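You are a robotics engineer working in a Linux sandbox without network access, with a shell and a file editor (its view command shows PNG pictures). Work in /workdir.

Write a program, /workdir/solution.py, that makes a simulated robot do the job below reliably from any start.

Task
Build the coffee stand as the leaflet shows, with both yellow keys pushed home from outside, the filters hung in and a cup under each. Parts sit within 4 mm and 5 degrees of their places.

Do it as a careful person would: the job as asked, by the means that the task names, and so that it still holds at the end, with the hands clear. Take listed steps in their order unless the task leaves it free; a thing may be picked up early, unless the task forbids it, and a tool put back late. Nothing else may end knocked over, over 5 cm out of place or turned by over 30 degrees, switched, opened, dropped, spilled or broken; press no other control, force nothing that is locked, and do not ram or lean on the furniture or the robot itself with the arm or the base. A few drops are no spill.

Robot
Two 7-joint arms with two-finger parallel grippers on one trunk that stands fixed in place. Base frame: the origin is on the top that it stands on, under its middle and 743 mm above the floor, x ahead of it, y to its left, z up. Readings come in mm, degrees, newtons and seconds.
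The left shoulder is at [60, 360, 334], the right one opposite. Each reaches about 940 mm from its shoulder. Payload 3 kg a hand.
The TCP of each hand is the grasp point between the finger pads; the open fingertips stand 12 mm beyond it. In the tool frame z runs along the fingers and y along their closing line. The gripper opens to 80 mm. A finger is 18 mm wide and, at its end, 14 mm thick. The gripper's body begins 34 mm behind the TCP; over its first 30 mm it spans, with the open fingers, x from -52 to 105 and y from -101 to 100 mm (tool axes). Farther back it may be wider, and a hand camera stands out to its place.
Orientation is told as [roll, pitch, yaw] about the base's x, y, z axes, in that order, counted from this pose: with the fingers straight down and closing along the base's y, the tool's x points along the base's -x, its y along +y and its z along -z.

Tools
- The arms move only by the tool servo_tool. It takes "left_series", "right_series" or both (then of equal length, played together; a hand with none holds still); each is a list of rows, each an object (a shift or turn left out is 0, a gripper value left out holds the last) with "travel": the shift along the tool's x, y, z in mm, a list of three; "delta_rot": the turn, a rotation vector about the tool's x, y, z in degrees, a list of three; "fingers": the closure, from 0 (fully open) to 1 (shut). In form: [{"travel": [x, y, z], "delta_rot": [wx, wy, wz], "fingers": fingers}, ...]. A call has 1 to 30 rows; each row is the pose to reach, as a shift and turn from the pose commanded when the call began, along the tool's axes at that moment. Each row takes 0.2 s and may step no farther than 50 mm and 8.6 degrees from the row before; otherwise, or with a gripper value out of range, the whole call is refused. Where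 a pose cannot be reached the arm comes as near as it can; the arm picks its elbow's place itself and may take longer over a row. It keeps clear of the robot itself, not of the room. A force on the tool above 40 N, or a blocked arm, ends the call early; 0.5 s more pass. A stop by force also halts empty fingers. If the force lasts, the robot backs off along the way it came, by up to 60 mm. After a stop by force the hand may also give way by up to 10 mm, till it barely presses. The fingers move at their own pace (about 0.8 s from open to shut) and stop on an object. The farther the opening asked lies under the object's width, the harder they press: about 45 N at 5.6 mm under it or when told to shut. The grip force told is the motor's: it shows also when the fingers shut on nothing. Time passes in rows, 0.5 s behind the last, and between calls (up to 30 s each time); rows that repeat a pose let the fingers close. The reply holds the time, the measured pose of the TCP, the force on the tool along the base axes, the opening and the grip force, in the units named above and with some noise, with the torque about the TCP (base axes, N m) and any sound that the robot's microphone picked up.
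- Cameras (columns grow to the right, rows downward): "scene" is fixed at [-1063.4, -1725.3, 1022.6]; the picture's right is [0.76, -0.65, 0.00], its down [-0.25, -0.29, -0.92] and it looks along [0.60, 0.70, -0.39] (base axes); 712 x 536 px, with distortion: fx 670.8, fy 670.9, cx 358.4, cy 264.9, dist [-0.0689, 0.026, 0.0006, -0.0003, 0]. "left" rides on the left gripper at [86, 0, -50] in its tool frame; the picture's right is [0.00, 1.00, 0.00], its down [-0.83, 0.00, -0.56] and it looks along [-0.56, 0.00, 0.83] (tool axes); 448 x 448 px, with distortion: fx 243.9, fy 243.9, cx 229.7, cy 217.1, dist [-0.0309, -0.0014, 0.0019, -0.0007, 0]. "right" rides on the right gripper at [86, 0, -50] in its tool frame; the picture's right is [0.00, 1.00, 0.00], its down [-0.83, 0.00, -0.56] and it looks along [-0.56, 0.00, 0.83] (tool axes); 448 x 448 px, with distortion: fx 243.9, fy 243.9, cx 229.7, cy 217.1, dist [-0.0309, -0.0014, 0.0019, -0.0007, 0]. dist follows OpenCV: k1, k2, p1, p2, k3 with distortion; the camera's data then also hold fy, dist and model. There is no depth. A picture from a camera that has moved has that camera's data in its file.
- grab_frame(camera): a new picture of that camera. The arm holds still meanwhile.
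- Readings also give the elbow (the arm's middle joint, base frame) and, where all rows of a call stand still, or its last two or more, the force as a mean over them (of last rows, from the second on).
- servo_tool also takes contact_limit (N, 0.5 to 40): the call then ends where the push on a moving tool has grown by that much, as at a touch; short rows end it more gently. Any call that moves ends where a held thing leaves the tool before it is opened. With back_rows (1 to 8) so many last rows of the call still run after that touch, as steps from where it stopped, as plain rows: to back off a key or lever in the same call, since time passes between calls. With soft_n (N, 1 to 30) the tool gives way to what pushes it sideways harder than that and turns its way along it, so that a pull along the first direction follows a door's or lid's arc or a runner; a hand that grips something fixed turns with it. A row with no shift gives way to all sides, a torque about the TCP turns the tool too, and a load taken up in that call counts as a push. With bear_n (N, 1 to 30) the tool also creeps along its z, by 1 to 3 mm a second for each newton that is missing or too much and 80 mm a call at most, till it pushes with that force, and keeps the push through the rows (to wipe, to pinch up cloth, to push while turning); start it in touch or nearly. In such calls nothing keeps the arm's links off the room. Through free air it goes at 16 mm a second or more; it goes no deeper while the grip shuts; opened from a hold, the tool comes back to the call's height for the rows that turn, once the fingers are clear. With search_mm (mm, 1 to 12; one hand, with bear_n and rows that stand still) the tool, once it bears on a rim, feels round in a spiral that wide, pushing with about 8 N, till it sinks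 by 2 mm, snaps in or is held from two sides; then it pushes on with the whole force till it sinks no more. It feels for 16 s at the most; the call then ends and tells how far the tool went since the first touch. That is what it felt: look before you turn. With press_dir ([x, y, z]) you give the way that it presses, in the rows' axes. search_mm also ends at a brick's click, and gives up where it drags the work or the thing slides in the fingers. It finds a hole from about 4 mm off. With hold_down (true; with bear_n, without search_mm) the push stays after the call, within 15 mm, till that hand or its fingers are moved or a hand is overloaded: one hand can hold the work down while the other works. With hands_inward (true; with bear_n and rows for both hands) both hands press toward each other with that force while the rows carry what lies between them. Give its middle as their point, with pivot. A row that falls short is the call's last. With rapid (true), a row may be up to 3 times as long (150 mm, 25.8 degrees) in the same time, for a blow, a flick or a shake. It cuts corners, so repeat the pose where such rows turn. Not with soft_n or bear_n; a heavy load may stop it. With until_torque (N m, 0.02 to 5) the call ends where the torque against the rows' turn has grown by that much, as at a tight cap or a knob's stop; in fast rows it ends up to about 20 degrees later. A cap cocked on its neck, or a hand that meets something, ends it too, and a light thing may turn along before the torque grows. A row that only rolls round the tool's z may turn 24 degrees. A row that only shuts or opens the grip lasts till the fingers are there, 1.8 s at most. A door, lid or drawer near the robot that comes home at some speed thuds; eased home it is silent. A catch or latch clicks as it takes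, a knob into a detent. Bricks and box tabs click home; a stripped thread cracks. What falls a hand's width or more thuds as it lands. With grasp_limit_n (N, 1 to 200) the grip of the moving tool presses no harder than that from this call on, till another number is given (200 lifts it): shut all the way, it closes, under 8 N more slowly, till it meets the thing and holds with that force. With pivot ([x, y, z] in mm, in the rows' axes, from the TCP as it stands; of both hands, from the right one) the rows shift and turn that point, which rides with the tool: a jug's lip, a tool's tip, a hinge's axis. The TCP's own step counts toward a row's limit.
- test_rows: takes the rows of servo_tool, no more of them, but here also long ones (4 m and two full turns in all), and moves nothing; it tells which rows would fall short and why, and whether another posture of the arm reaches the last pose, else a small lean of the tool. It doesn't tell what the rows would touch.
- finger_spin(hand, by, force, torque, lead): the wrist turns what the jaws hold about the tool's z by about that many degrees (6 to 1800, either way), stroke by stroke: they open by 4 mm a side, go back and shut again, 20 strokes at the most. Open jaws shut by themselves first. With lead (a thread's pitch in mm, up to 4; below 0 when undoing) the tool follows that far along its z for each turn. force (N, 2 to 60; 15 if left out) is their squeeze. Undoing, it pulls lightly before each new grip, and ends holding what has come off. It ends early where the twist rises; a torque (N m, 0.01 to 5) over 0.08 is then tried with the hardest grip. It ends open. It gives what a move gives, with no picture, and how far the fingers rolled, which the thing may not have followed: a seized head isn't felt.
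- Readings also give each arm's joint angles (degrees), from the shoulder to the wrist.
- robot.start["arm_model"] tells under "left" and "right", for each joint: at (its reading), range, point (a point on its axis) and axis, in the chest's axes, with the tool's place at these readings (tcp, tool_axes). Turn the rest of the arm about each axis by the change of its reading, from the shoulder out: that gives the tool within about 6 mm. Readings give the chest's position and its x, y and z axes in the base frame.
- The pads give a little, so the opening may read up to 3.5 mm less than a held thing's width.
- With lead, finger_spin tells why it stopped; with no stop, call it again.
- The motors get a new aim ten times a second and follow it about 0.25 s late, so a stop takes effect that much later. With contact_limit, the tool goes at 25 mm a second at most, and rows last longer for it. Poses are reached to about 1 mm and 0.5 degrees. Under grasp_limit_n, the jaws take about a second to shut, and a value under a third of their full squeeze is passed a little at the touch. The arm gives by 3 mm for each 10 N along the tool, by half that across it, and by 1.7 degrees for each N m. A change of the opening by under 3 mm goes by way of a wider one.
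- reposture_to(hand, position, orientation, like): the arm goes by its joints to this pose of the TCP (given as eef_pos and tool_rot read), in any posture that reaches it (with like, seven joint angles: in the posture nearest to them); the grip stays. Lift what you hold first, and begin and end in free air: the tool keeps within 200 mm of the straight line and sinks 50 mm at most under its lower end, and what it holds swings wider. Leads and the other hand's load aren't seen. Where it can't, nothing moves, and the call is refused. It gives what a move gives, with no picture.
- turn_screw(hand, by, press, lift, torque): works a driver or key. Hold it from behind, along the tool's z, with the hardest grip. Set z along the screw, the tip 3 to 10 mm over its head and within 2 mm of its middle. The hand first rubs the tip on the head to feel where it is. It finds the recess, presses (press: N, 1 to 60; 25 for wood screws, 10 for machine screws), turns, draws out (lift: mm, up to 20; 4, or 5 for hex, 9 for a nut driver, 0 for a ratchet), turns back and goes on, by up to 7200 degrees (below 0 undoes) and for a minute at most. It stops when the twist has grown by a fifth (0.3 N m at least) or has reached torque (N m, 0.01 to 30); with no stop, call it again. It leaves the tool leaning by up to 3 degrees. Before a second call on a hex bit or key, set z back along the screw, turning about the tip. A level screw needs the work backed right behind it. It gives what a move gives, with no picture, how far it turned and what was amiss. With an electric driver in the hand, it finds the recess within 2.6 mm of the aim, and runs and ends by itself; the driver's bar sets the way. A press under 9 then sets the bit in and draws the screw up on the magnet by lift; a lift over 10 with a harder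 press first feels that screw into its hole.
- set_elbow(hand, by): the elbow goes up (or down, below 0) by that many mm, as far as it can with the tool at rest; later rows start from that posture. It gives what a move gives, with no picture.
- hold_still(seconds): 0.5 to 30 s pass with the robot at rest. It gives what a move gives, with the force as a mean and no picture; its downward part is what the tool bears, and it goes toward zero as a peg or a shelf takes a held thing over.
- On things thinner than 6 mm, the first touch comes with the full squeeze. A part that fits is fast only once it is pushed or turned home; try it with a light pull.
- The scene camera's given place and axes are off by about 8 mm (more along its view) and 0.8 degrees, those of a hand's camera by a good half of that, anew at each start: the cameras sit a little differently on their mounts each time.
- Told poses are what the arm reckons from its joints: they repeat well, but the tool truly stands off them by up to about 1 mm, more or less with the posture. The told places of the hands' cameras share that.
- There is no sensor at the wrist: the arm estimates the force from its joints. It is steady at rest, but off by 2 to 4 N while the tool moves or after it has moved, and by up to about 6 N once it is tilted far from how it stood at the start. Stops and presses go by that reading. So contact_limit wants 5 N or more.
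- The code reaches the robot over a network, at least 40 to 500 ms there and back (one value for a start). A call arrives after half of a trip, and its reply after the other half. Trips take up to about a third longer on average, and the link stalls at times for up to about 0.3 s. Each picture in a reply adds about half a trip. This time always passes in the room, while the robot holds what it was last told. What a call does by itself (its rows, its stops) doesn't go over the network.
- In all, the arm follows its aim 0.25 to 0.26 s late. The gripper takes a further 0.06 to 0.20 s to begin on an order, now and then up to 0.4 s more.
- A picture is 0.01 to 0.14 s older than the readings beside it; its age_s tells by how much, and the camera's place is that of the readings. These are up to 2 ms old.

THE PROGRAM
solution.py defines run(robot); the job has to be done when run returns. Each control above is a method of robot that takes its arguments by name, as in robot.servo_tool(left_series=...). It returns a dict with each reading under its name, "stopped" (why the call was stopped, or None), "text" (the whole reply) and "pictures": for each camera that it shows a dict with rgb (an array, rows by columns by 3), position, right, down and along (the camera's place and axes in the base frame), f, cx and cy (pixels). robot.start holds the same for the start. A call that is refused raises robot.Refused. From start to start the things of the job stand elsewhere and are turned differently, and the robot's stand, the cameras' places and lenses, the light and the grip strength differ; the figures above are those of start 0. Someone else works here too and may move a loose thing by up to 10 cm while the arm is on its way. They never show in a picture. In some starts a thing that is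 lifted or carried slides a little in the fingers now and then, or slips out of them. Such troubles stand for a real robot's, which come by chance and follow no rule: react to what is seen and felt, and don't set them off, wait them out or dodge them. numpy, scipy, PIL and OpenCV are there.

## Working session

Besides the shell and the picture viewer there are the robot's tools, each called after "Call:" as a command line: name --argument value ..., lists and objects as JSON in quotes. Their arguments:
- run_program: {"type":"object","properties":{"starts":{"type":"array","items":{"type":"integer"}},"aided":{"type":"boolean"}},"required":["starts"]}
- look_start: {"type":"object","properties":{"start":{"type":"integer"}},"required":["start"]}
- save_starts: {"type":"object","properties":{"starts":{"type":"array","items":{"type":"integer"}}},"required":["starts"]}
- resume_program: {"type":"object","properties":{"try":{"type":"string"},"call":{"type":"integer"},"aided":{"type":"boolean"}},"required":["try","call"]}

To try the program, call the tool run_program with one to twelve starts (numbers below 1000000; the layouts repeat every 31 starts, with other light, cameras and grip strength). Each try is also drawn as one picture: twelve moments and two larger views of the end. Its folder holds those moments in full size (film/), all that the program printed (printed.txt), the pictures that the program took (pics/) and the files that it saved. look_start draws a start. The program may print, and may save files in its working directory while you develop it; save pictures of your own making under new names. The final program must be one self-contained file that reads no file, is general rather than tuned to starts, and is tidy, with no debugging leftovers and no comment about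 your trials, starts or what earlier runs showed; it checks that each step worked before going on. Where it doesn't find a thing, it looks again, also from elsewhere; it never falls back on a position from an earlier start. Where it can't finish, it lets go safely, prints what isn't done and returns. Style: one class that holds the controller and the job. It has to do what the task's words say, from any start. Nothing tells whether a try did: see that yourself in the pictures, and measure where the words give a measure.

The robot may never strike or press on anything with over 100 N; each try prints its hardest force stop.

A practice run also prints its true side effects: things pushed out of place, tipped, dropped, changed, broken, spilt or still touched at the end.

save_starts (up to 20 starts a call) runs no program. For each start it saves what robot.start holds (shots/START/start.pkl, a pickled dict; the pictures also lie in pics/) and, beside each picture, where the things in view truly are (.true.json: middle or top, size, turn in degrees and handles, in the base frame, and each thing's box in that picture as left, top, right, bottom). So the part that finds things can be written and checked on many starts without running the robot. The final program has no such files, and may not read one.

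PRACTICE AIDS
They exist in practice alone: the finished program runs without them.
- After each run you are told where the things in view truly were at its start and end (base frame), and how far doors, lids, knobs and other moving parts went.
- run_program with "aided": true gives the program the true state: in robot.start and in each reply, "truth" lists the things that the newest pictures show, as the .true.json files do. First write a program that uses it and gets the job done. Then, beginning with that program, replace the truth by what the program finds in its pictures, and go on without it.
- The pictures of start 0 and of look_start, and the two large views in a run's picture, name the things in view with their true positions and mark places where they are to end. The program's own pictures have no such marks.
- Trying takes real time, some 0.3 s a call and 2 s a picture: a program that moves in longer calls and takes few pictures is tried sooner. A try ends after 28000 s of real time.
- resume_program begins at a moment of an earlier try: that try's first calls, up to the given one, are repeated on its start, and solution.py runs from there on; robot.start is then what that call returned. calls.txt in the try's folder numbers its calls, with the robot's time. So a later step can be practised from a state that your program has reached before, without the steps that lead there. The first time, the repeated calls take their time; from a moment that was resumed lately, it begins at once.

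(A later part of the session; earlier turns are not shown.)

View /workdir/v/m.png

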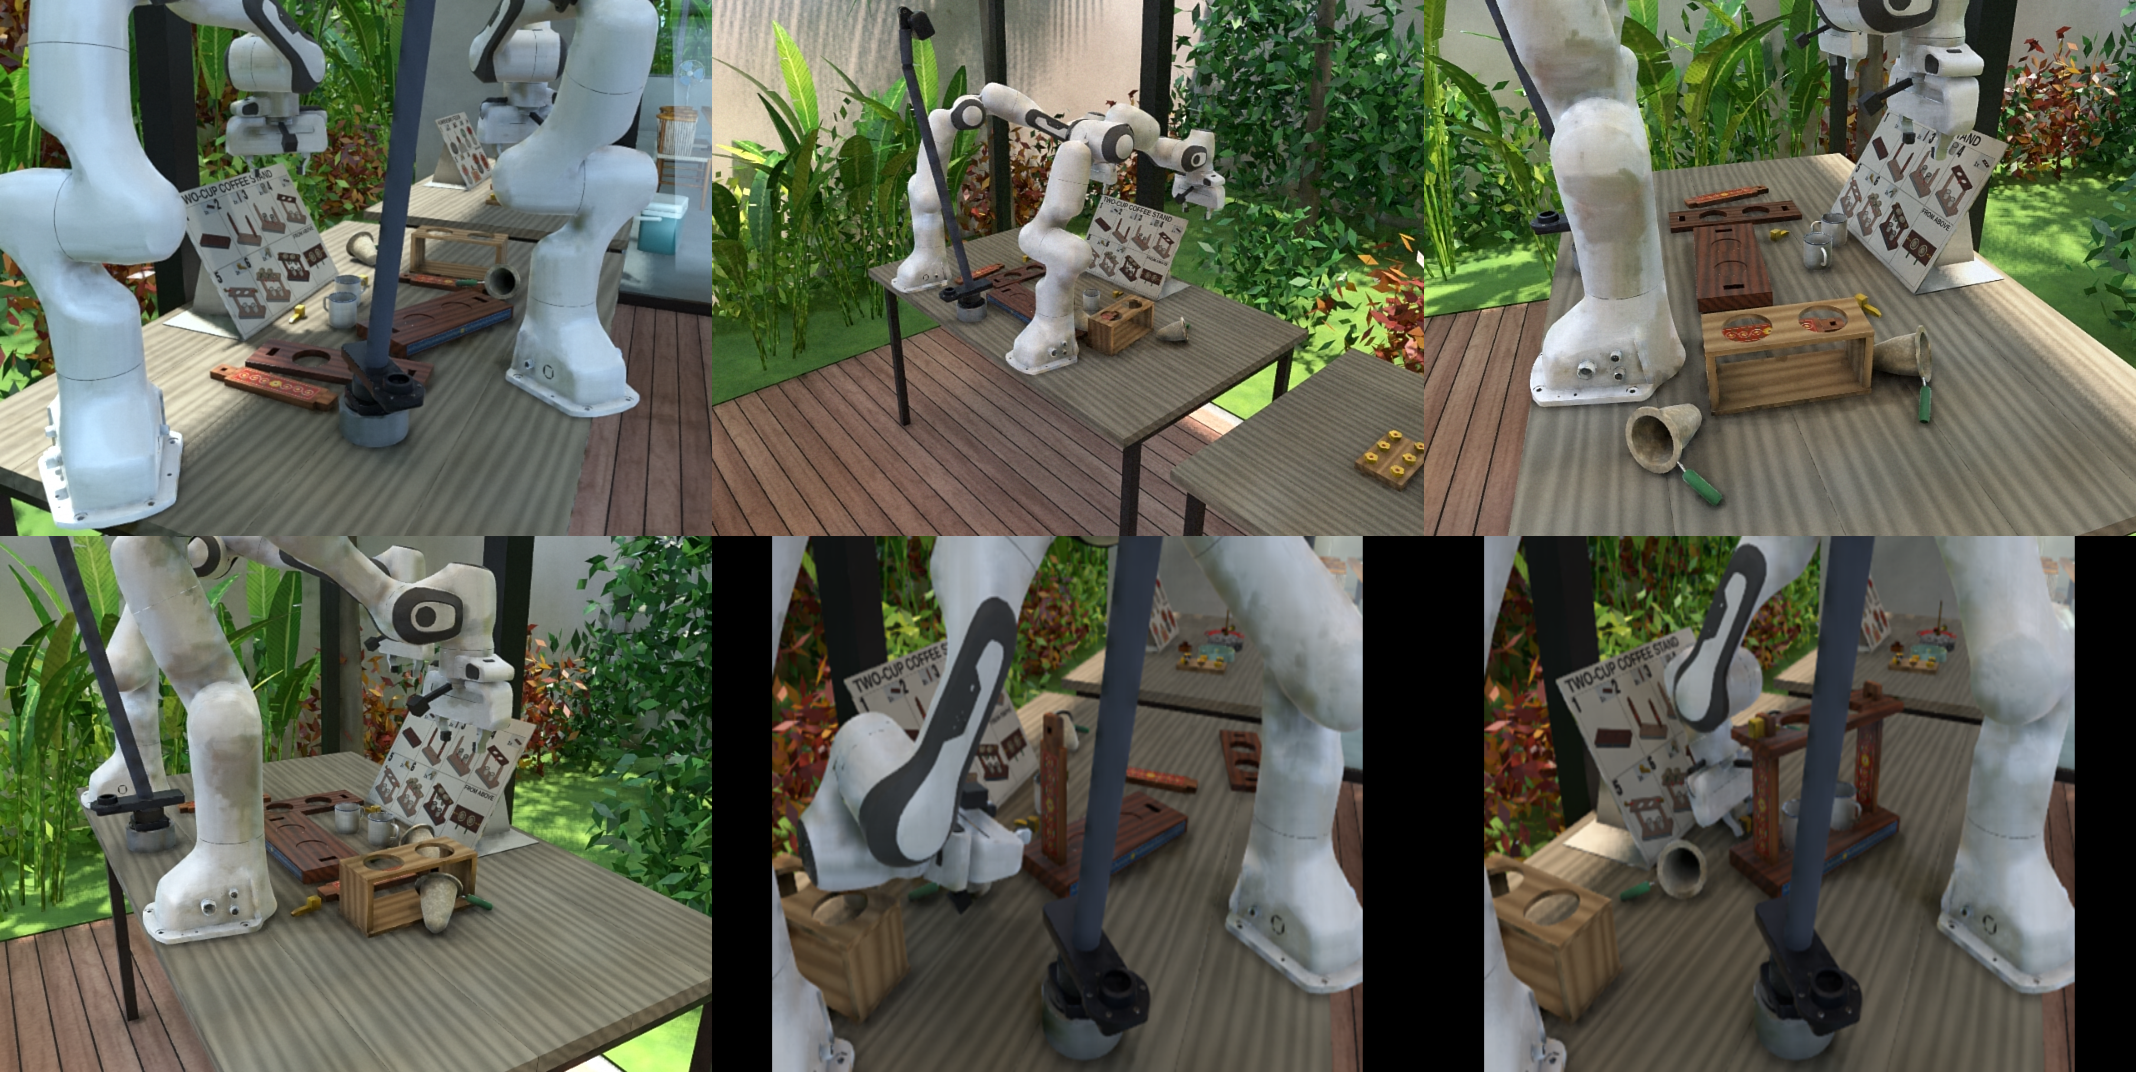

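```bash
cd /workdir; wc src/*; cat src/00_head.py src/10_shapes.py src/15_grasps.py
```

```text
    86    308   2669 src/00_head.py
   302   2203  15503 src/10_shapes.py
   127   1274   8050 src/15_grasps.py
   117   1027   6849 src/20_class.py
   222   1535  13623 src/30_fit.py
   367   2656  23056 src/40_find.py
   174   1398  11308 src/50_arm.py
   363   3004  24201 src/60_plan.py
   107    603   5601 src/70_move.py
   185   1227  10942 src/80_look.py
   285   1640  15199 src/85_hands.py
   135    739   6395 src/90_job.py
  2470  17614 143396 total
"""Builds the two-cup coffee stand: uprights, cups, filter board, keys, filters.

The parts are found with the hand cameras by fitting their shapes to the pictures. Grasps and
paths are planned against those shapes, joints are closed by feel, and every step is checked.
Lengths are in mm, forces in N; poses are 4 x 4 matrices in the robot's base frame.
"""
import contextlib
import copy
import functools
import itertools
from types import SimpleNamespace as Record

import cv2
import numpy as np
from scipy.spatial.transform import Rotation


# ---------------------------------------------------------------------------------- poses

def pose(position=(0, 0, 0), rotation=np.eye(3)):
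    matrix = np.eye(4)
    matrix[:3, :3], matrix[:3, 3] = rotation, position
    return matrix


def shift(x=0.0, y=0.0, z=0.0):
    return pose((x, y, z))


def turn(axes, *degrees):
    angles = degrees if len(degrees) > 1 else degrees[0]
    return pose(rotation=Rotation.from_euler(axes, angles, degrees=True).as_matrix())


def twist(step):
    """The pose of a shift step[:3] and a rotation vector step[3:] in radians."""
    return pose(step[:3], Rotation.from_rotvec(step[3:]).as_matrix())


def inverse(matrix):
    return pose(-matrix[:3, 3] @ matrix[:3, :3], matrix[:3, :3].T)


def carry(matrix, points):
    return np.asarray(points, float) @ matrix[:3, :3].T + matrix[:3, 3]


def moved(matrix, vector):
    return pose(matrix[:3, 3] + vector, matrix[:3, :3])


def gap(first, second):
    """The distance and the angle in degrees between two poses."""
    angle = Rotation.from_matrix(first[:3, :3].T @ second[:3, :3]).magnitude()
    return np.linalg.norm(first[:3, 3] - second[:3, 3]), np.degrees(angle)


def blend(first, second, share):
    spin = Rotation.from_matrix(first[:3, :3].T @ second[:3, :3]).as_rotvec()
    return pose(first[:3, 3] + share * (second[:3, 3] - first[:3, 3]),
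                first[:3, :3] @ Rotation.from_rotvec(share * spin).as_matrix())


def heading(matrix, axis=0):
    return np.degrees(np.arctan2(matrix[1, axis], matrix[0, axis]))


def roll_pitch_yaw(matrix):
    yaw = heading(matrix)
    rest = turn('z', -yaw) @ matrix
    return np.degrees([np.arctan2(-rest[1, 2], rest[1, 1]), np.arctan2(-rest[2, 0], rest[0, 0])]).tolist() + [float(yaw)]


def unit(vectors):
    return vectors / np.maximum(np.linalg.norm(vectors, axis=-1, keepdims=True), 1e-9)


def ramp(values, low, high):
    return np.clip((values - low) / (high - low), 0, 1)


def lattice(*axes):
    """Every combination of the values on the axes, one to a row."""
    return np.stack(np.meshgrid(*axes, indexing='ij'), -1).reshape(-1, len(axes)).astype(float)


# --------------------------------------------------------------------------------- shapes

def box(low, high, frame=np.eye(4)):
    low, high = np.minimum(low, high), np.maximum(low, high)
    return Record(frame=frame @ pose((low + high) / 2), half=(high - low) / 2, profile=None)


def shell(profile, half, frame=np.eye(4)):
    """All within `half` of a line of (radius, height) points that is spun about z."""
    return Record(frame=frame, half=half, profile=np.array(profile, float))


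def solid_distance(solid, points):
    """The signed distance to a solid from points that are given one to a column."""
    local = solid.frame[:3, :3].T @ (points - solid.frame[:3, 3:])
    if solid.profile is None:
        over = np.abs(local) - solid.half[:, None]
        return np.sqrt((np.maximum(over, 0) ** 2).sum(0)) + np.minimum(over.max(0), 0)
    out, up = np.diff(solid.profile, axis=0).T[..., None]
    radius, height = np.hypot(local[0], local[1]) - solid.profile[:-1, :1], local[2] - solid.profile[:-1, 1:]
    along = np.clip((radius * out + height * up) / (out ** 2 + up ** 2), 0, 1)
    return np.sqrt(((radius - along * out) ** 2 + (height - along * up) ** 2).min(0)) - solid.half


def shape_distance(body, points):
    """The signed distance from points, given in a shape's frame, to that shape."""
    points = np.ascontiguousarray(points.T)
    distance = np.min([solid_distance(solid, points) for solid in body.solids], axis=0)
    for hole in body.holes:
        distance = np.maximum(distance, -solid_distance(hole, points))
    return distance


def corners(solid):
    signs = lattice(*[(-1, 1)] * 3)
    if solid.profile is None:
        return carry(solid.frame, signs * solid.half)
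    radius, heights = solid.profile[:, 0].max(), solid.profile[:, 1]
    half = np.array([radius, radius, np.ptp(heights) / 2]) + solid.half
    return carry(solid.frame, signs * half + [0, 0, (heights.min() + heights.max()) / 2])


def ring(x, radius, z):
    angles = np.linspace(0, 2 * np.pi, 49)
    return np.c_[x + radius * np.cos(angles), radius * np.sin(angles), np.full(49, z)]


def frame_line(x, half_x, half_y, z):
    return [(x + a * half_x, b * half_y, z) for a, b in ((1, 1), (-1, 1), (-1, -1), (1, -1), (1, 1))]


def resample(line, step):
    """Evenly spaced points on a line through corners, and its direction at each."""
    line = np.array(line, float)
    reach = np.r_[0, np.cumsum(np.linalg.norm(np.diff(line, axis=0), axis=1))]
    places = np.arange(step / 2, reach[-1], step)
    piece = np.searchsorted(reach, places) - 1
    directions = unit(np.diff(line, axis=0))[piece]
    return line[piece] + directions * (places - reach[piece])[:, None], directions


def shape(solids, holes=(), lines=(), tubes=(), spun=None):
    """A body with what pictures show of it: sharp edges, round bars and a profile spun about z."""
    hull = np.vstack([corners(solid) for solid in solids])
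    samples = [(*resample(line, 0.5), 0) for line in lines]
    samples += [(*resample(line, 0.5), side * radius) for line, radius in tubes for side in (-1, 1)]
    samples = samples or [(hull, hull, 0)]
    return Record(solids=solids, holes=holes, low=hull.min(0), high=hull.max(0),
                  points=np.vstack([s[0] for s in samples]),
                  directions=np.vstack([s[1] for s in samples]),
                  radii=np.vstack([np.full((len(s[0]), 1), s[2]) for s in samples]),
                  spun=spun and resample(spun, 0.5))


def outline(body, eye):
    """Points and directions of a shape's edges as seen from an eye in the shape's frame."""
    points = [body.points + body.radii * unit(np.cross(body.directions, body.points - eye))]
    directions = [body.directions]
    if body.spun:
        profile, slope = body.spun
        cosine = (profile[:, 0] - slope[:, 0] / slope[:, 1] * (profile[:, 1] - eye[2])) / np.hypot(*eye[:2])
        seen = np.abs(cosine) < 0.9
        for side in (-1, 1):
            angle = np.arctan2(eye[1], eye[0]) + side * np.arccos(cosine[seen])
            around = np.c_[np.cos(angle), np.sin(angle), np.ones(len(angle))]
            points.append(around * profile[seen][:, [0, 0, 1]])
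            directions.append(around * slope[seen][:, [0, 0, 1]])
    return np.vstack(points), np.vstack(directions)


SIDES = (-1, 1)
MORTISE_X, SEAT_X = 125.0, 52.0         # from the stand's middle to an upright and to a cup
BASE_TOP, SEAT_Z, TENON = 30.0, 27.0, 20.0
SHOULDER_Z, BOARD_TOP = 200.0, 214.0    # the filter board's underside and top in the stand
ALONG_X = turn('y', 90)                 # spins a profile about x instead of z
SHEET = turn('y', -58)                  # the leaflet's face: x up the sheet, z out of it
BAG = [(30.8, -1), (29, -15), (26.5, -35), (21, -55), (17.3, -70), (10.7, -79), (3, -85.3)]
HANDLE = [(29, 0, 49), (43, 0, 47.5), (46.5, 0, 42.5), (46.5, 0, 27), (41, 0, 20.5), (29, 0, 17)]    # of a cup
BASE_RIM = resample(frame_line(0, 155, 65, 7), 10)[0]
GRIP_X, GRIP_Z, GRIP_RADIUS = (60.0, 106.0), 8.7, 6.9   # the green grip of a filter


def base_shape():
    mortises = [box((s * MORTISE_X - 7.5, -18.5, 9), (s * MORTISE_X + 7.5, 18.5, 40)) for s in SIDES]
    seats = [shell([(0, SEAT_Z + 5), (26, SEAT_Z + 5)], 5, shift(s * SEAT_X)) for s in SIDES]
    lines = [frame_line(0, 155, 65, BASE_TOP)]
    lines += [frame_line(s * MORTISE_X, 7.5, 18.5, BASE_TOP) for s in SIDES]
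    return shape([box((-155, -65, 0), (155, 65, BASE_TOP))], mortises + seats, lines)


def board_shape():
    holes = [box((s * MORTISE_X - 7.5, -16.5, -9), (s * MORTISE_X + 7.5, 16.5, 23)) for s in SIDES]
    holes += [shell([(0, -9), (0, 23)], 34, shift(s * SEAT_X)) for s in SIDES]
    lines = [frame_line(0, 155, 50, z) for z in (0, 14)] + [ring(s * SEAT_X, 34, z) for s in SIDES for z in (0, 14)]
    lines += [frame_line(s * MORTISE_X, 7.5, 16.5, 14) for s in SIDES]
    return shape([box((-155, -50, 0), (155, 50, 14))], holes, lines)


def upright_shape():
    """Lying flat, x runs from its foot to its head, and z through its thickness. Both faces are painted."""
    solids = [box((0, -18, -7), (20, 18, 7)), box((20, -25, -7), (190, 25, 7)),
              box((190, -16, -7), (228, 16, 7))]
    half = [(3, 17.8), (20, 17.8), (20, 24.4), (190, 24.4), (190, 15.8), (222, 15.8)]
    lines = [[(x, s * y, z) for x, y in half] for s in SIDES for z in (-7, 7)]
    lines += [frame_line(209, 5, 5.5, z) for z in (-7, 7)]
    lines += [[(x, -14, s * z), (x, 14, s * z)] for x, z in ((0, 6), (228, 5.5)) for s in SIDES]
    lines += [ring(105 + s * x, 2.6, z) for x in (21, 41, 61) for s in SIDES for z in (-7, 7)]
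    lines += [ring(105, 2.2, z) for z in (-7, 7)]
    lines += [[(105 + s * x, -17, z), (105 + s * x, 17, z)] for x in (72.3, 73.5) for s in SIDES for z in (-7, 7)]
    return shape(solids, [box((204, -5.5, -9), (214, 5.5, 9))], lines)


def key_shape():
    """The origin lies under the head's front; x runs along the shank to the tip."""
    solids = [box((-20, -8, 0), (0, 8, 22)), box((0, -5, 0), (24, 5, 9)), box((24, -4, 0), (34, 4, 7))]
    lines = [frame_line(-10, 10, 8, 22), [(34, -3, 6), (34, 3, 6)]]
    lines += [[(1, s * 5, 9), (24, s * 5, 9), (34, s * 3, 6)] for s in SIDES]
    lines += [[(x, s * 8, 3), (x, s * 8, 20)] for x in (-20, 0) for s in SIDES]
    lines += [frame_line(-10, 10, 8, 0.4)] + [[(1, s * 5, 0.4), (24, s * 5, 0.4)] for s in SIDES]
    return shape(solids, (), lines)


def cup_shape():
    """The handle points along x."""
    solids = [shell([(0, 1.5), (24, 1.5), (26.2, 4), (26.2, 56.3)], 1.5), box((27, -2.5, 16), (48.5, 2.5, 50))]
    tubes = [(ring(0, 26.7, 56.3), 1.5), (HANDLE, 2.8)]
    return shape(solids, (), [ring(0, 24.2, 0.2), ring(0, 26, 1.5), ring(0, 24.3, 5)], tubes, [(27.7, 8), (27.7, 52)])


def filter_shape():
    """The origin is the middle of the rim's underside; the handle points along x."""
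    near, far = GRIP_X
    solids = [shell([(r - 1.5, z + 0.5) for r, z in BAG] + [(0, -84)], 1.5),
              shell([(32, 2.5), (37.5, 2.5)], 2.5),
              shell([(0, 41), (0, near)], 1.5, shift(z=5) @ ALONG_X),
              shell([(0, near + 7.5), (0, far - 7)], GRIP_RADIUS, shift(z=GRIP_Z) @ ALONG_X)]
    tubes = [(ring(0, 37.5, 2.5), 2.5), (ring(0, 32, 2.5), 2.5),
             ([(near + 3, 0, GRIP_Z), (far - 5, 0, GRIP_Z)], GRIP_RADIUS)]
    tubes += [([(x, -2 * y, GRIP_Z - 2 * z), (x, 2 * y, GRIP_Z + 2 * z)], 6.5)
              for x in (near + 6.5, far - 6.5) for y, z in ((1, 0), (0, 1))]
    return shape(solids, (), (), tubes, BAG)


def rack_shape():
    solids = [box((-110, -45, 88), (110, 45, 100)), box((-110, -50, 0), (110, 50, 12))]
    solids += [box((s * 110, -45, 0), (s * 98, 45, 100)) for s in SIDES]
    holes = [shell([(0, 80), (0, 110)], 34, shift(s * SEAT_X)) for s in SIDES]
    lines = [frame_line(0, 110, 45, 100)] + [ring(s * SEAT_X, 34, 100) for s in SIDES]
    return shape(solids, holes, lines)


def leaflet_shape():
    """The origin is the middle of the sheet's lower edge; x points away from the reader."""
    solids = [box((0, -212, -8), (313, 212, 0), SHEET), box((0, -212, 0), (200, 212, 6)),
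              box((25, -212, 0), (200, 212, 35)), box((95, -212, 0), (200, 212, 145))]
    return shape(solids, (), [carry(SHEET, frame_line(156, 156, 210, 0))])


def trunk_shape():
    """What stands fixed on the table: the camera mast and the feet of both arms."""
    solids = [shell([(0, 0), (0, 55)], 52, shift(-25)), box((-140, -35, 55), (32, 35, 105)),
              shell([(0, 90), (0, 900)], 26, shift(-5) @ turn('y', -9))]
    for side in SIDES:
        solids += [box((-102, side * 266, 0), (70, side * 454, 80)),
                   shell([(0, 0), (0, 85)], 72, shift(56, side * 360)),
                   shell([(0, 100), (0, 330)], 60, shift(60, side * 360))]
    return shape(solids)


def hand_solids(opening):
    """The gripper with its camera, in the tool frame."""
    solids = [box((-20, -103, -100), (20, 103, -34)), box((-53, -17, -83), (-20, 17, -44)),
              box((-13, -14, -26), (13, 14, 2), shift(86, 0, -50) @ turn('y', -34)),
              box((0, -5, -5), (65, 5, 5), shift(25, 0, -98) @ turn('y', -24))]
    for side in SIDES:
        face = side * opening / 2
        solids += [box((-9, face, -5), (9, face + side * 14, 12)),
                   box((-9.5, face + side * 9, -14), (9.5, face + side * 20, -5)),
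                   box((-10.5, face + side * 14, -34), (10.5, face + side * 27, -14))]
    return solids


def surface(body, step):
    """Points about `step` apart on a shape's surface."""
    points = lattice(*[np.linspace(low, high, int((high - low) / step) + 2) for low, high in zip(body.low, body.high)])
    points = points[np.abs(shape_distance(body, points)) < 0.6 * step]
    for _ in range(2):
        slope = [shape_distance(body, points + d) - shape_distance(body, points - d) for d in 0.1 * np.eye(3)]
        points = points - unit(np.transpose(slope)) * shape_distance(body, points)[:, None]
    return points


def hand_balls(opening):
    return hand_cover(int(round(opening)))


@functools.cache
def hand_cover(opening):
    """The hand up to the wrist as points in the tool frame, with the room that each needs."""
    balls = [(x, y, -88, 17) for x in (-17, 17) for y in (-30, 0, 30)]
    balls += [(0, 0, z, 48) for z in (-145, -175, -205, -235, -255)]
    balls += [(-r, s * r, z, 27) for r in (32, 50) for z in (-130, -142) for s in SIDES]
    balls += [(0, s * 55, -122, 22) for s in SIDES]
    for i, solid in enumerate(hand_solids(opening)):
        points = surface(shape([solid]), 11 if i < 4 else 6)
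        balls += list(np.c_[points, np.full(len(points), 2.5 if i < 4 else 0)])
    return np.array(balls)


@functools.cache
def load_points(kind):
    return surface(SHAPES[kind], dict(key=6, cup=8, filter=8, leaflet=25, trunk=25).get(kind, 11))


@functools.cache
def colour_probes(kind):
    """Points within a shape, where its colour shows, and points just around it."""
    body, chance = SHAPES[kind], np.random.default_rng(0)
    points = chance.uniform(body.low - 12, body.high + 12, (20000, 3))
    depth = shape_distance(COLOURED.get(kind, body), points)
    level = (np.abs(points[:, 2] - (body.low[2] + body.high[2]) / 2) < 4) | (kind not in ('upright', 'board'))
    return points[depth < -1.5][:40], points[(depth > 5) & (depth < 10) & level][:50]


def pad_edges(opening):
    """The edges of both dark finger pads, with the direction that leads off the pad."""
    edges = []
    for side in SIDES:
        inner, outer = side * (opening / 2 + 3), side * (opening / 2 + 8.5)
        edges += [([(9, inner, 12), (9, outer, 12)], (0, 0, 1)),
                  ([(9, outer, 11), (9, outer, -4)], (0, side, 0)),
                  ([(8, outer, -5), (-8, outer, -5)], (0, side, 0)),
                  ([(-9, outer, -5), (-9, inner, -5)], (-1, 0, 0))]
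    samples = [(*resample(line, 1.5), away) for line, away in edges]
    return (np.vstack([s[0] for s in samples]), np.vstack([s[1] for s in samples]),
            np.vstack([np.tile(s[2], (len(s[0]), 1)) for s in samples]))


SHAPES = dict(base=base_shape(), board=board_shape(), upright=upright_shape(), key=key_shape(),
              cup=cup_shape(), filter=filter_shape(), rack=rack_shape(), leaflet=leaflet_shape(),
              trunk=trunk_shape(), bowl=shape(cup_shape().solids[:1]),
              handle=shape(cup_shape().solids[1:], tubes=[(HANDLE, 2.8)]),
              stroke=shape([box((-40, -105, -190), (40, 105, -34)), box((-55, -20, -190), (112, 20, -34)),
                            shell([(0, -150), (0, -380)], 60)]),            # the room that a hand needs to come in
              beyond=shape([box((212, -330, 0), (500, 330, 1400))]),        # the post behind the leaflet
              clutter=shape([box((140, -900, 0), (900, 600, 270)),          # where anything may stand, unseen
                             box((790, -900, 0), (900, 600, 1400))]))
COLOURED = dict(upright=shape([box((28, -21, -7), (182, 21, 7))]),  # where a thing's colour is, if not all over it
                cup=shape([shell([(0, 24), (0, 34)], 27)]), filter=shape(SHAPES['filter'].solids[-1:]))


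def part(kind, placed):
    """A thing in the room; `seat` tells its place in the stand once it is there."""
    return Record(identity=object(), kind=kind, pose=placed, seat=None, in_hand=None, sure=True, checked=False,
                  shifts=0, match=0.0, seen=0)


def points_of(thing):
    return carry(thing.pose, load_points(thing.kind))


def distance_to(things, points, reach):
    """The signed distance from each point to the nearest thing, or `reach` where that is less."""
    reach = np.broadcast_to(reach, len(points)).astype(float)
    nearest = reach.copy()
    if not len(points):
        return nearest
    points = np.ascontiguousarray(points.T)
    low, high = points.min(1) - reach.max(), points.max(1) + reach.max()
    for thing in things:
        body, spin = SHAPES[thing.kind], thing.pose[:3, :3]
        centre, half = (body.low + body.high) / 2, (body.high - body.low) / 2
        middle, extent = carry(thing.pose, centre), np.abs(spin) @ half
        if (middle + extent < low).any() or (middle - extent > high).any():
            continue
        local = spin.T @ (points - middle[:, None])
        near = np.flatnonzero((np.abs(local) - half[:, None]).max(0) < np.maximum(nearest, 0))
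        if len(near):
            nearest[near] = np.minimum(nearest[near], shape_distance(body, local[:, near].T + centre))
    return nearest


# --------------------------------------------------------------------------------- grasps

DOWN = turn('y', 180)       # the tool at roll, pitch and yaw zero
UP = np.array([0, 0, 1.0])


def grasp(frame, width, cost, opening=None, seats=True):
    """A way to hold a thing: the tool's pose in the thing's frame, and the width between the pads.

    With `seats` false, it serves only to move the thing about the table.
    """
    return Record(pose=frame, width=width, cost=cost, opening=opening or min(width + 24, 80), seats=seats)


def from_above(x, tilts, floor=0.0):
    """Tool poses that close across x with the fingertips just over the floor, leaning along x."""
    for tilt, yaw in itertools.product(tilts, (0, 180)):
        height = floor + 1.8 + 12 * np.cos(np.radians(tilt)) + 9 * np.sin(np.radians(abs(tilt)))
        yield shift(x, 0, height) @ turn('y', tilt) @ turn('z', yaw) @ DOWN, tilt, yaw


def bridge_grasps(floor, width, tilts):
    """The fingers go into the two round holes and take the bridge between them."""
    return [grasp(turn('z', 90) @ frame, width, abs(tilt) / 40, 60) for frame, tilt, _ in from_above(0, tilts, floor)]


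def upright_grasps(_):
    """A lean toward the head, with the camera toward the foot, shows the tenon best."""
    return [grasp(frame, 50 if x < 190 else 32, abs(x - 90) / 60 + abs(tilt - 32) / 60, seats=yaw == 0 and x < 150)
            for x in (32, 60, 90, 115, 140, 165, 204, 219)
            for frame, tilt, yaw in from_above(x, (-45, -35, -20, 0, 12, 24, 34, 45), floor=-7)]


def cup_grasps(up):
    """Around its body; where it only has to be moved, also by its wall, its foot, its handle or its ends."""
    upmost = np.degrees(np.arctan2(up[1], up[0]))
    around = [grasp(turn('z', yaw) @ shift(z=42) @ turn('y', tilt) @ DOWN @ shift(z=-3 * (abs(tilt) > 40)), 55.5, abs(tilt) / 40)
              for yaw in range(0, 360, 10) for tilt in (0, -15, 15, -30, 30, -45, 45)]
    by_wall = [grasp(turn('z', yaw) @ shift(0, 26.5 * side, 50) @ DOWN, 3, 1.5, 24, False)
               for yaw in range(0, 360, 15) for side in SIDES]
    by_foot = [grasp(turn('z', yaw) @ shift(z=16) @ turn('y', tilt) @ shift(z=-3), 55.5, 1, seats=False)
               for yaw in range(0, 360, 10) for tilt in (-45, 45)]
    across = [grasp(shift(z=z) @ turn('z', upmost + roll) @ turn('y', tilt) @ turn('z', yaw) @ DOWN @ shift(z=-6),
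                    55.5, 1 + abs(z - 30) / 10, 70 if z != 30 else 80, False)
              for z in (30, 16, 44) for roll in (0, -15, 15, -30, 30) for tilt in range(45, 136, 15) for yaw in (0, 180)]
    by_ends = [grasp(shift(z=29) @ turn('z', upmost + roll) @ shift(21) @ turn('y', 90) @ turn('z', yaw) @ DOWN, 58, 3, 74, False)
               for roll in range(-45, 46, 15) for yaw in (90, -90)]
    by_handle = [grasp(shift(45, 0, 34) @ turn('y', tilt) @ turn('z', yaw) @ DOWN, 5, 3, 22, False)
                 for tilt in range(45, 136, 15) for yaw in (0, 180)]
    return by_foot if up[2] < -0.5 else around + by_wall + (across + by_ends + by_handle if up[2] < 0.5 else [])


def key_grasps(up):
    """Across its head; where it only has to be moved or stood up, also by the head's other faces."""
    across = [grasp(frame, 16, abs(tilt) / 40 + 0.3 * (yaw == 0), 34)
              for frame, tilt, yaw in from_above(-12, (0, -15, 15, -30, 30, -40, 40, -48, 48))]
    lengthwise = [grasp(shift(-10, 0, 12) @ turn('x', roll) @ shift(z=10.8 + abs(roll) / 17) @ turn('z', yaw) @ DOWN,
                        20, 1 + abs(roll) / 40, 40, False)
                  for roll in (0, -20, 20, -35, 35, -45, 45, -52, 52) for yaw in (90, -90)]
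    by_corner = [grasp(shift(-10, 0, 11) @ turn('y', tilt) @ shift(z=10) @ turn('z', yaw) @ DOWN, 16, 1, 34, False)
                 for tilt in (45, 52, 128, 135) for yaw in (0, 180)]
    by_top = [grasp(shift(-12, 0, 22) @ turn('y', tilt) @ turn('z', yaw) @ DOWN, 16, 3, 34, False)
              for tilt in (-54, 54) for yaw in (0, 180)]
    faces = [(shift(-10, 0, 11) @ turn('x', s * 90), 22, -8) for s in SIDES]
    faces += [(shift(-10, 0, 19.5) @ turn('zx', 90, s * 90), 20, -8) for s in SIDES]
    faces += [(shift(-10, 0, 11) @ turn('x', 180), 16, -11)]
    faces += [(shift(-10, 0, 11) @ turn('zy', yaw, 90), width, -4) for yaw, width in ((0, 16), (90, 22))]
    fallen = [grasp(face @ frame, width, 3, width + 14, False) for face, width, floor in faces
              for frame, _, _ in from_above(0, range(-45, 46, 15), floor) if face[:3, 2] @ up > 0.7]
    return across + lengthwise + fallen + (by_corner if up[2] < 0.7 else by_top)


def pinches():
    """From above, around the back of a key's head and the far face of the tenon that it goes through."""
    return [grasp(shift(-3) @ turn('z', 90) @ frame, 34, abs(tilt) / 40, 68)
            for frame, tilt, _ in from_above(0, (0, -12, 12, -24, 24), floor=9.7)]


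def filter_grasps(up):
    """By the green grip; where the filter only has to be moved, also by its ring, its rim or its bag."""
    upmost = np.degrees(np.arctan2(-up[1], up[2]))
    rolls = [0] + [s * roll for roll in (7, 14, 22, 32, 45, 60, 75, 90, 110, 130, 150, 170) for s in SIDES]
    by_grip = [grasp(shift(x, 0, GRIP_Z) @ turn('x', upmost + roll) @ turn('y', tilt) @ turn('z', yaw) @ DOWN
                     @ shift(z=-depth), 13.5, abs(tilt) / 60 + abs(x - 76) / 40 + depth / 8, 30)
               for x in (76, 92) for roll in rolls for depth in (3, 7)
               for tilt in (-50, -35, -20, -10, 0, 10, 20, 35, 50) for yaw in (0, 180)]
    by_ring = [grasp(turn('z', around) @ shift(44, 0, 2.5) @ turn('y', 90) @ turn('z', yaw) @ DOWN, 5, 3, 22, False)
               for around in range(0, 360, 15) for yaw in (90, -90)]
    by_rim = [grasp(turn('z', around) @ shift(0, 35, 4) @ turn('y', tilt) @ turn('z', yaw) @ DOWN, 13.5, 3, 28, False)
              for around in range(0, 360, 15) for tilt in (0, -20, 20, -40, 40) for yaw in (0, 180)]
    by_bag = [grasp(turn('z', around) @ shift(z=-25) @ turn('y', 90 + tilt) @ turn('z', yaw) @ DOWN @ shift(z=-6),
                    55, 3, 76, False) for around in range(0, 360, 15) for tilt in (0, 20, 40, 60) for yaw in (0, 180)]
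    return by_grip + by_ring + by_rim + by_bag


GRASPS = dict(upright=upright_grasps, cup=cup_grasps, key=key_grasps, filter=filter_grasps,
              board=lambda _: bridge_grasps(0, 38, (0, -12, 12, -24, 24)),
              rack=lambda _: bridge_grasps(80, 38, (0, -15, 15, -30, 30, -42, 42, -50, 50)),
              base=lambda _: bridge_grasps(SEAT_Z - 1, 43, (0, -12, 12, -24, 24)))


def spot(placed, way, cost=0.0, place=None, side=None, final=False, after=None):
    """A goal: a pose and the way to it as offsets. One in the stand has a `place` and a `side` in it."""
    return Record(identity=object(), pose=placed, way=way, cost=cost, place=place, side=side, final=final,
                  after=placed if after is None else after)


def sides_of(kind):
    return SIDES[:LOOKS[kind].count]


def lying(kind, turned=np.eye(4), settled=None, cost=0.0):
    """How a thing is put on the table, and how it lies `after` it is let go."""
    placed = turned @ pose(-(SHAPES[kind].low + SHAPES[kind].high) / 2)
    placed[2, 3] -= carry(placed, load_points(kind))[:, 2].min()
    if settled is None:
        return Record(pose=placed, after=placed, cost=cost)
    after = lying(kind, settled).pose
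    tip = [0, 0, SHAPES[kind].low[2]]
    return Record(pose=placed, after=moved(after, (carry(placed, tip) - carry(after, tip)) * [1, 1, 0]), cost=cost)


LYING = {kind: [lying(kind)] for kind in ('upright', 'cup', 'board', 'key', 'rack')}    # the proper way is the first
LYING['cup'] += [lying('cup', turn('zy', s * 57, 90)) for s in SIDES] + [lying('cup', turn('x', 180))]
LYING['key'] += [lying('key', turn(*way)) for way in (('x', 90), ('x', -90), ('y', -90), ('x', 180))]
LYING['filter'] = [lying('filter', turn('xy', s * roll, dip), turn('xy', s * 71.4, 20), cost)
                   for roll, dip, cost in ((71.4, 20, 0), (71.4, 20, 0), (55, 12, 0.6), (40, 6, 1.2)) for s in SIDES]
```

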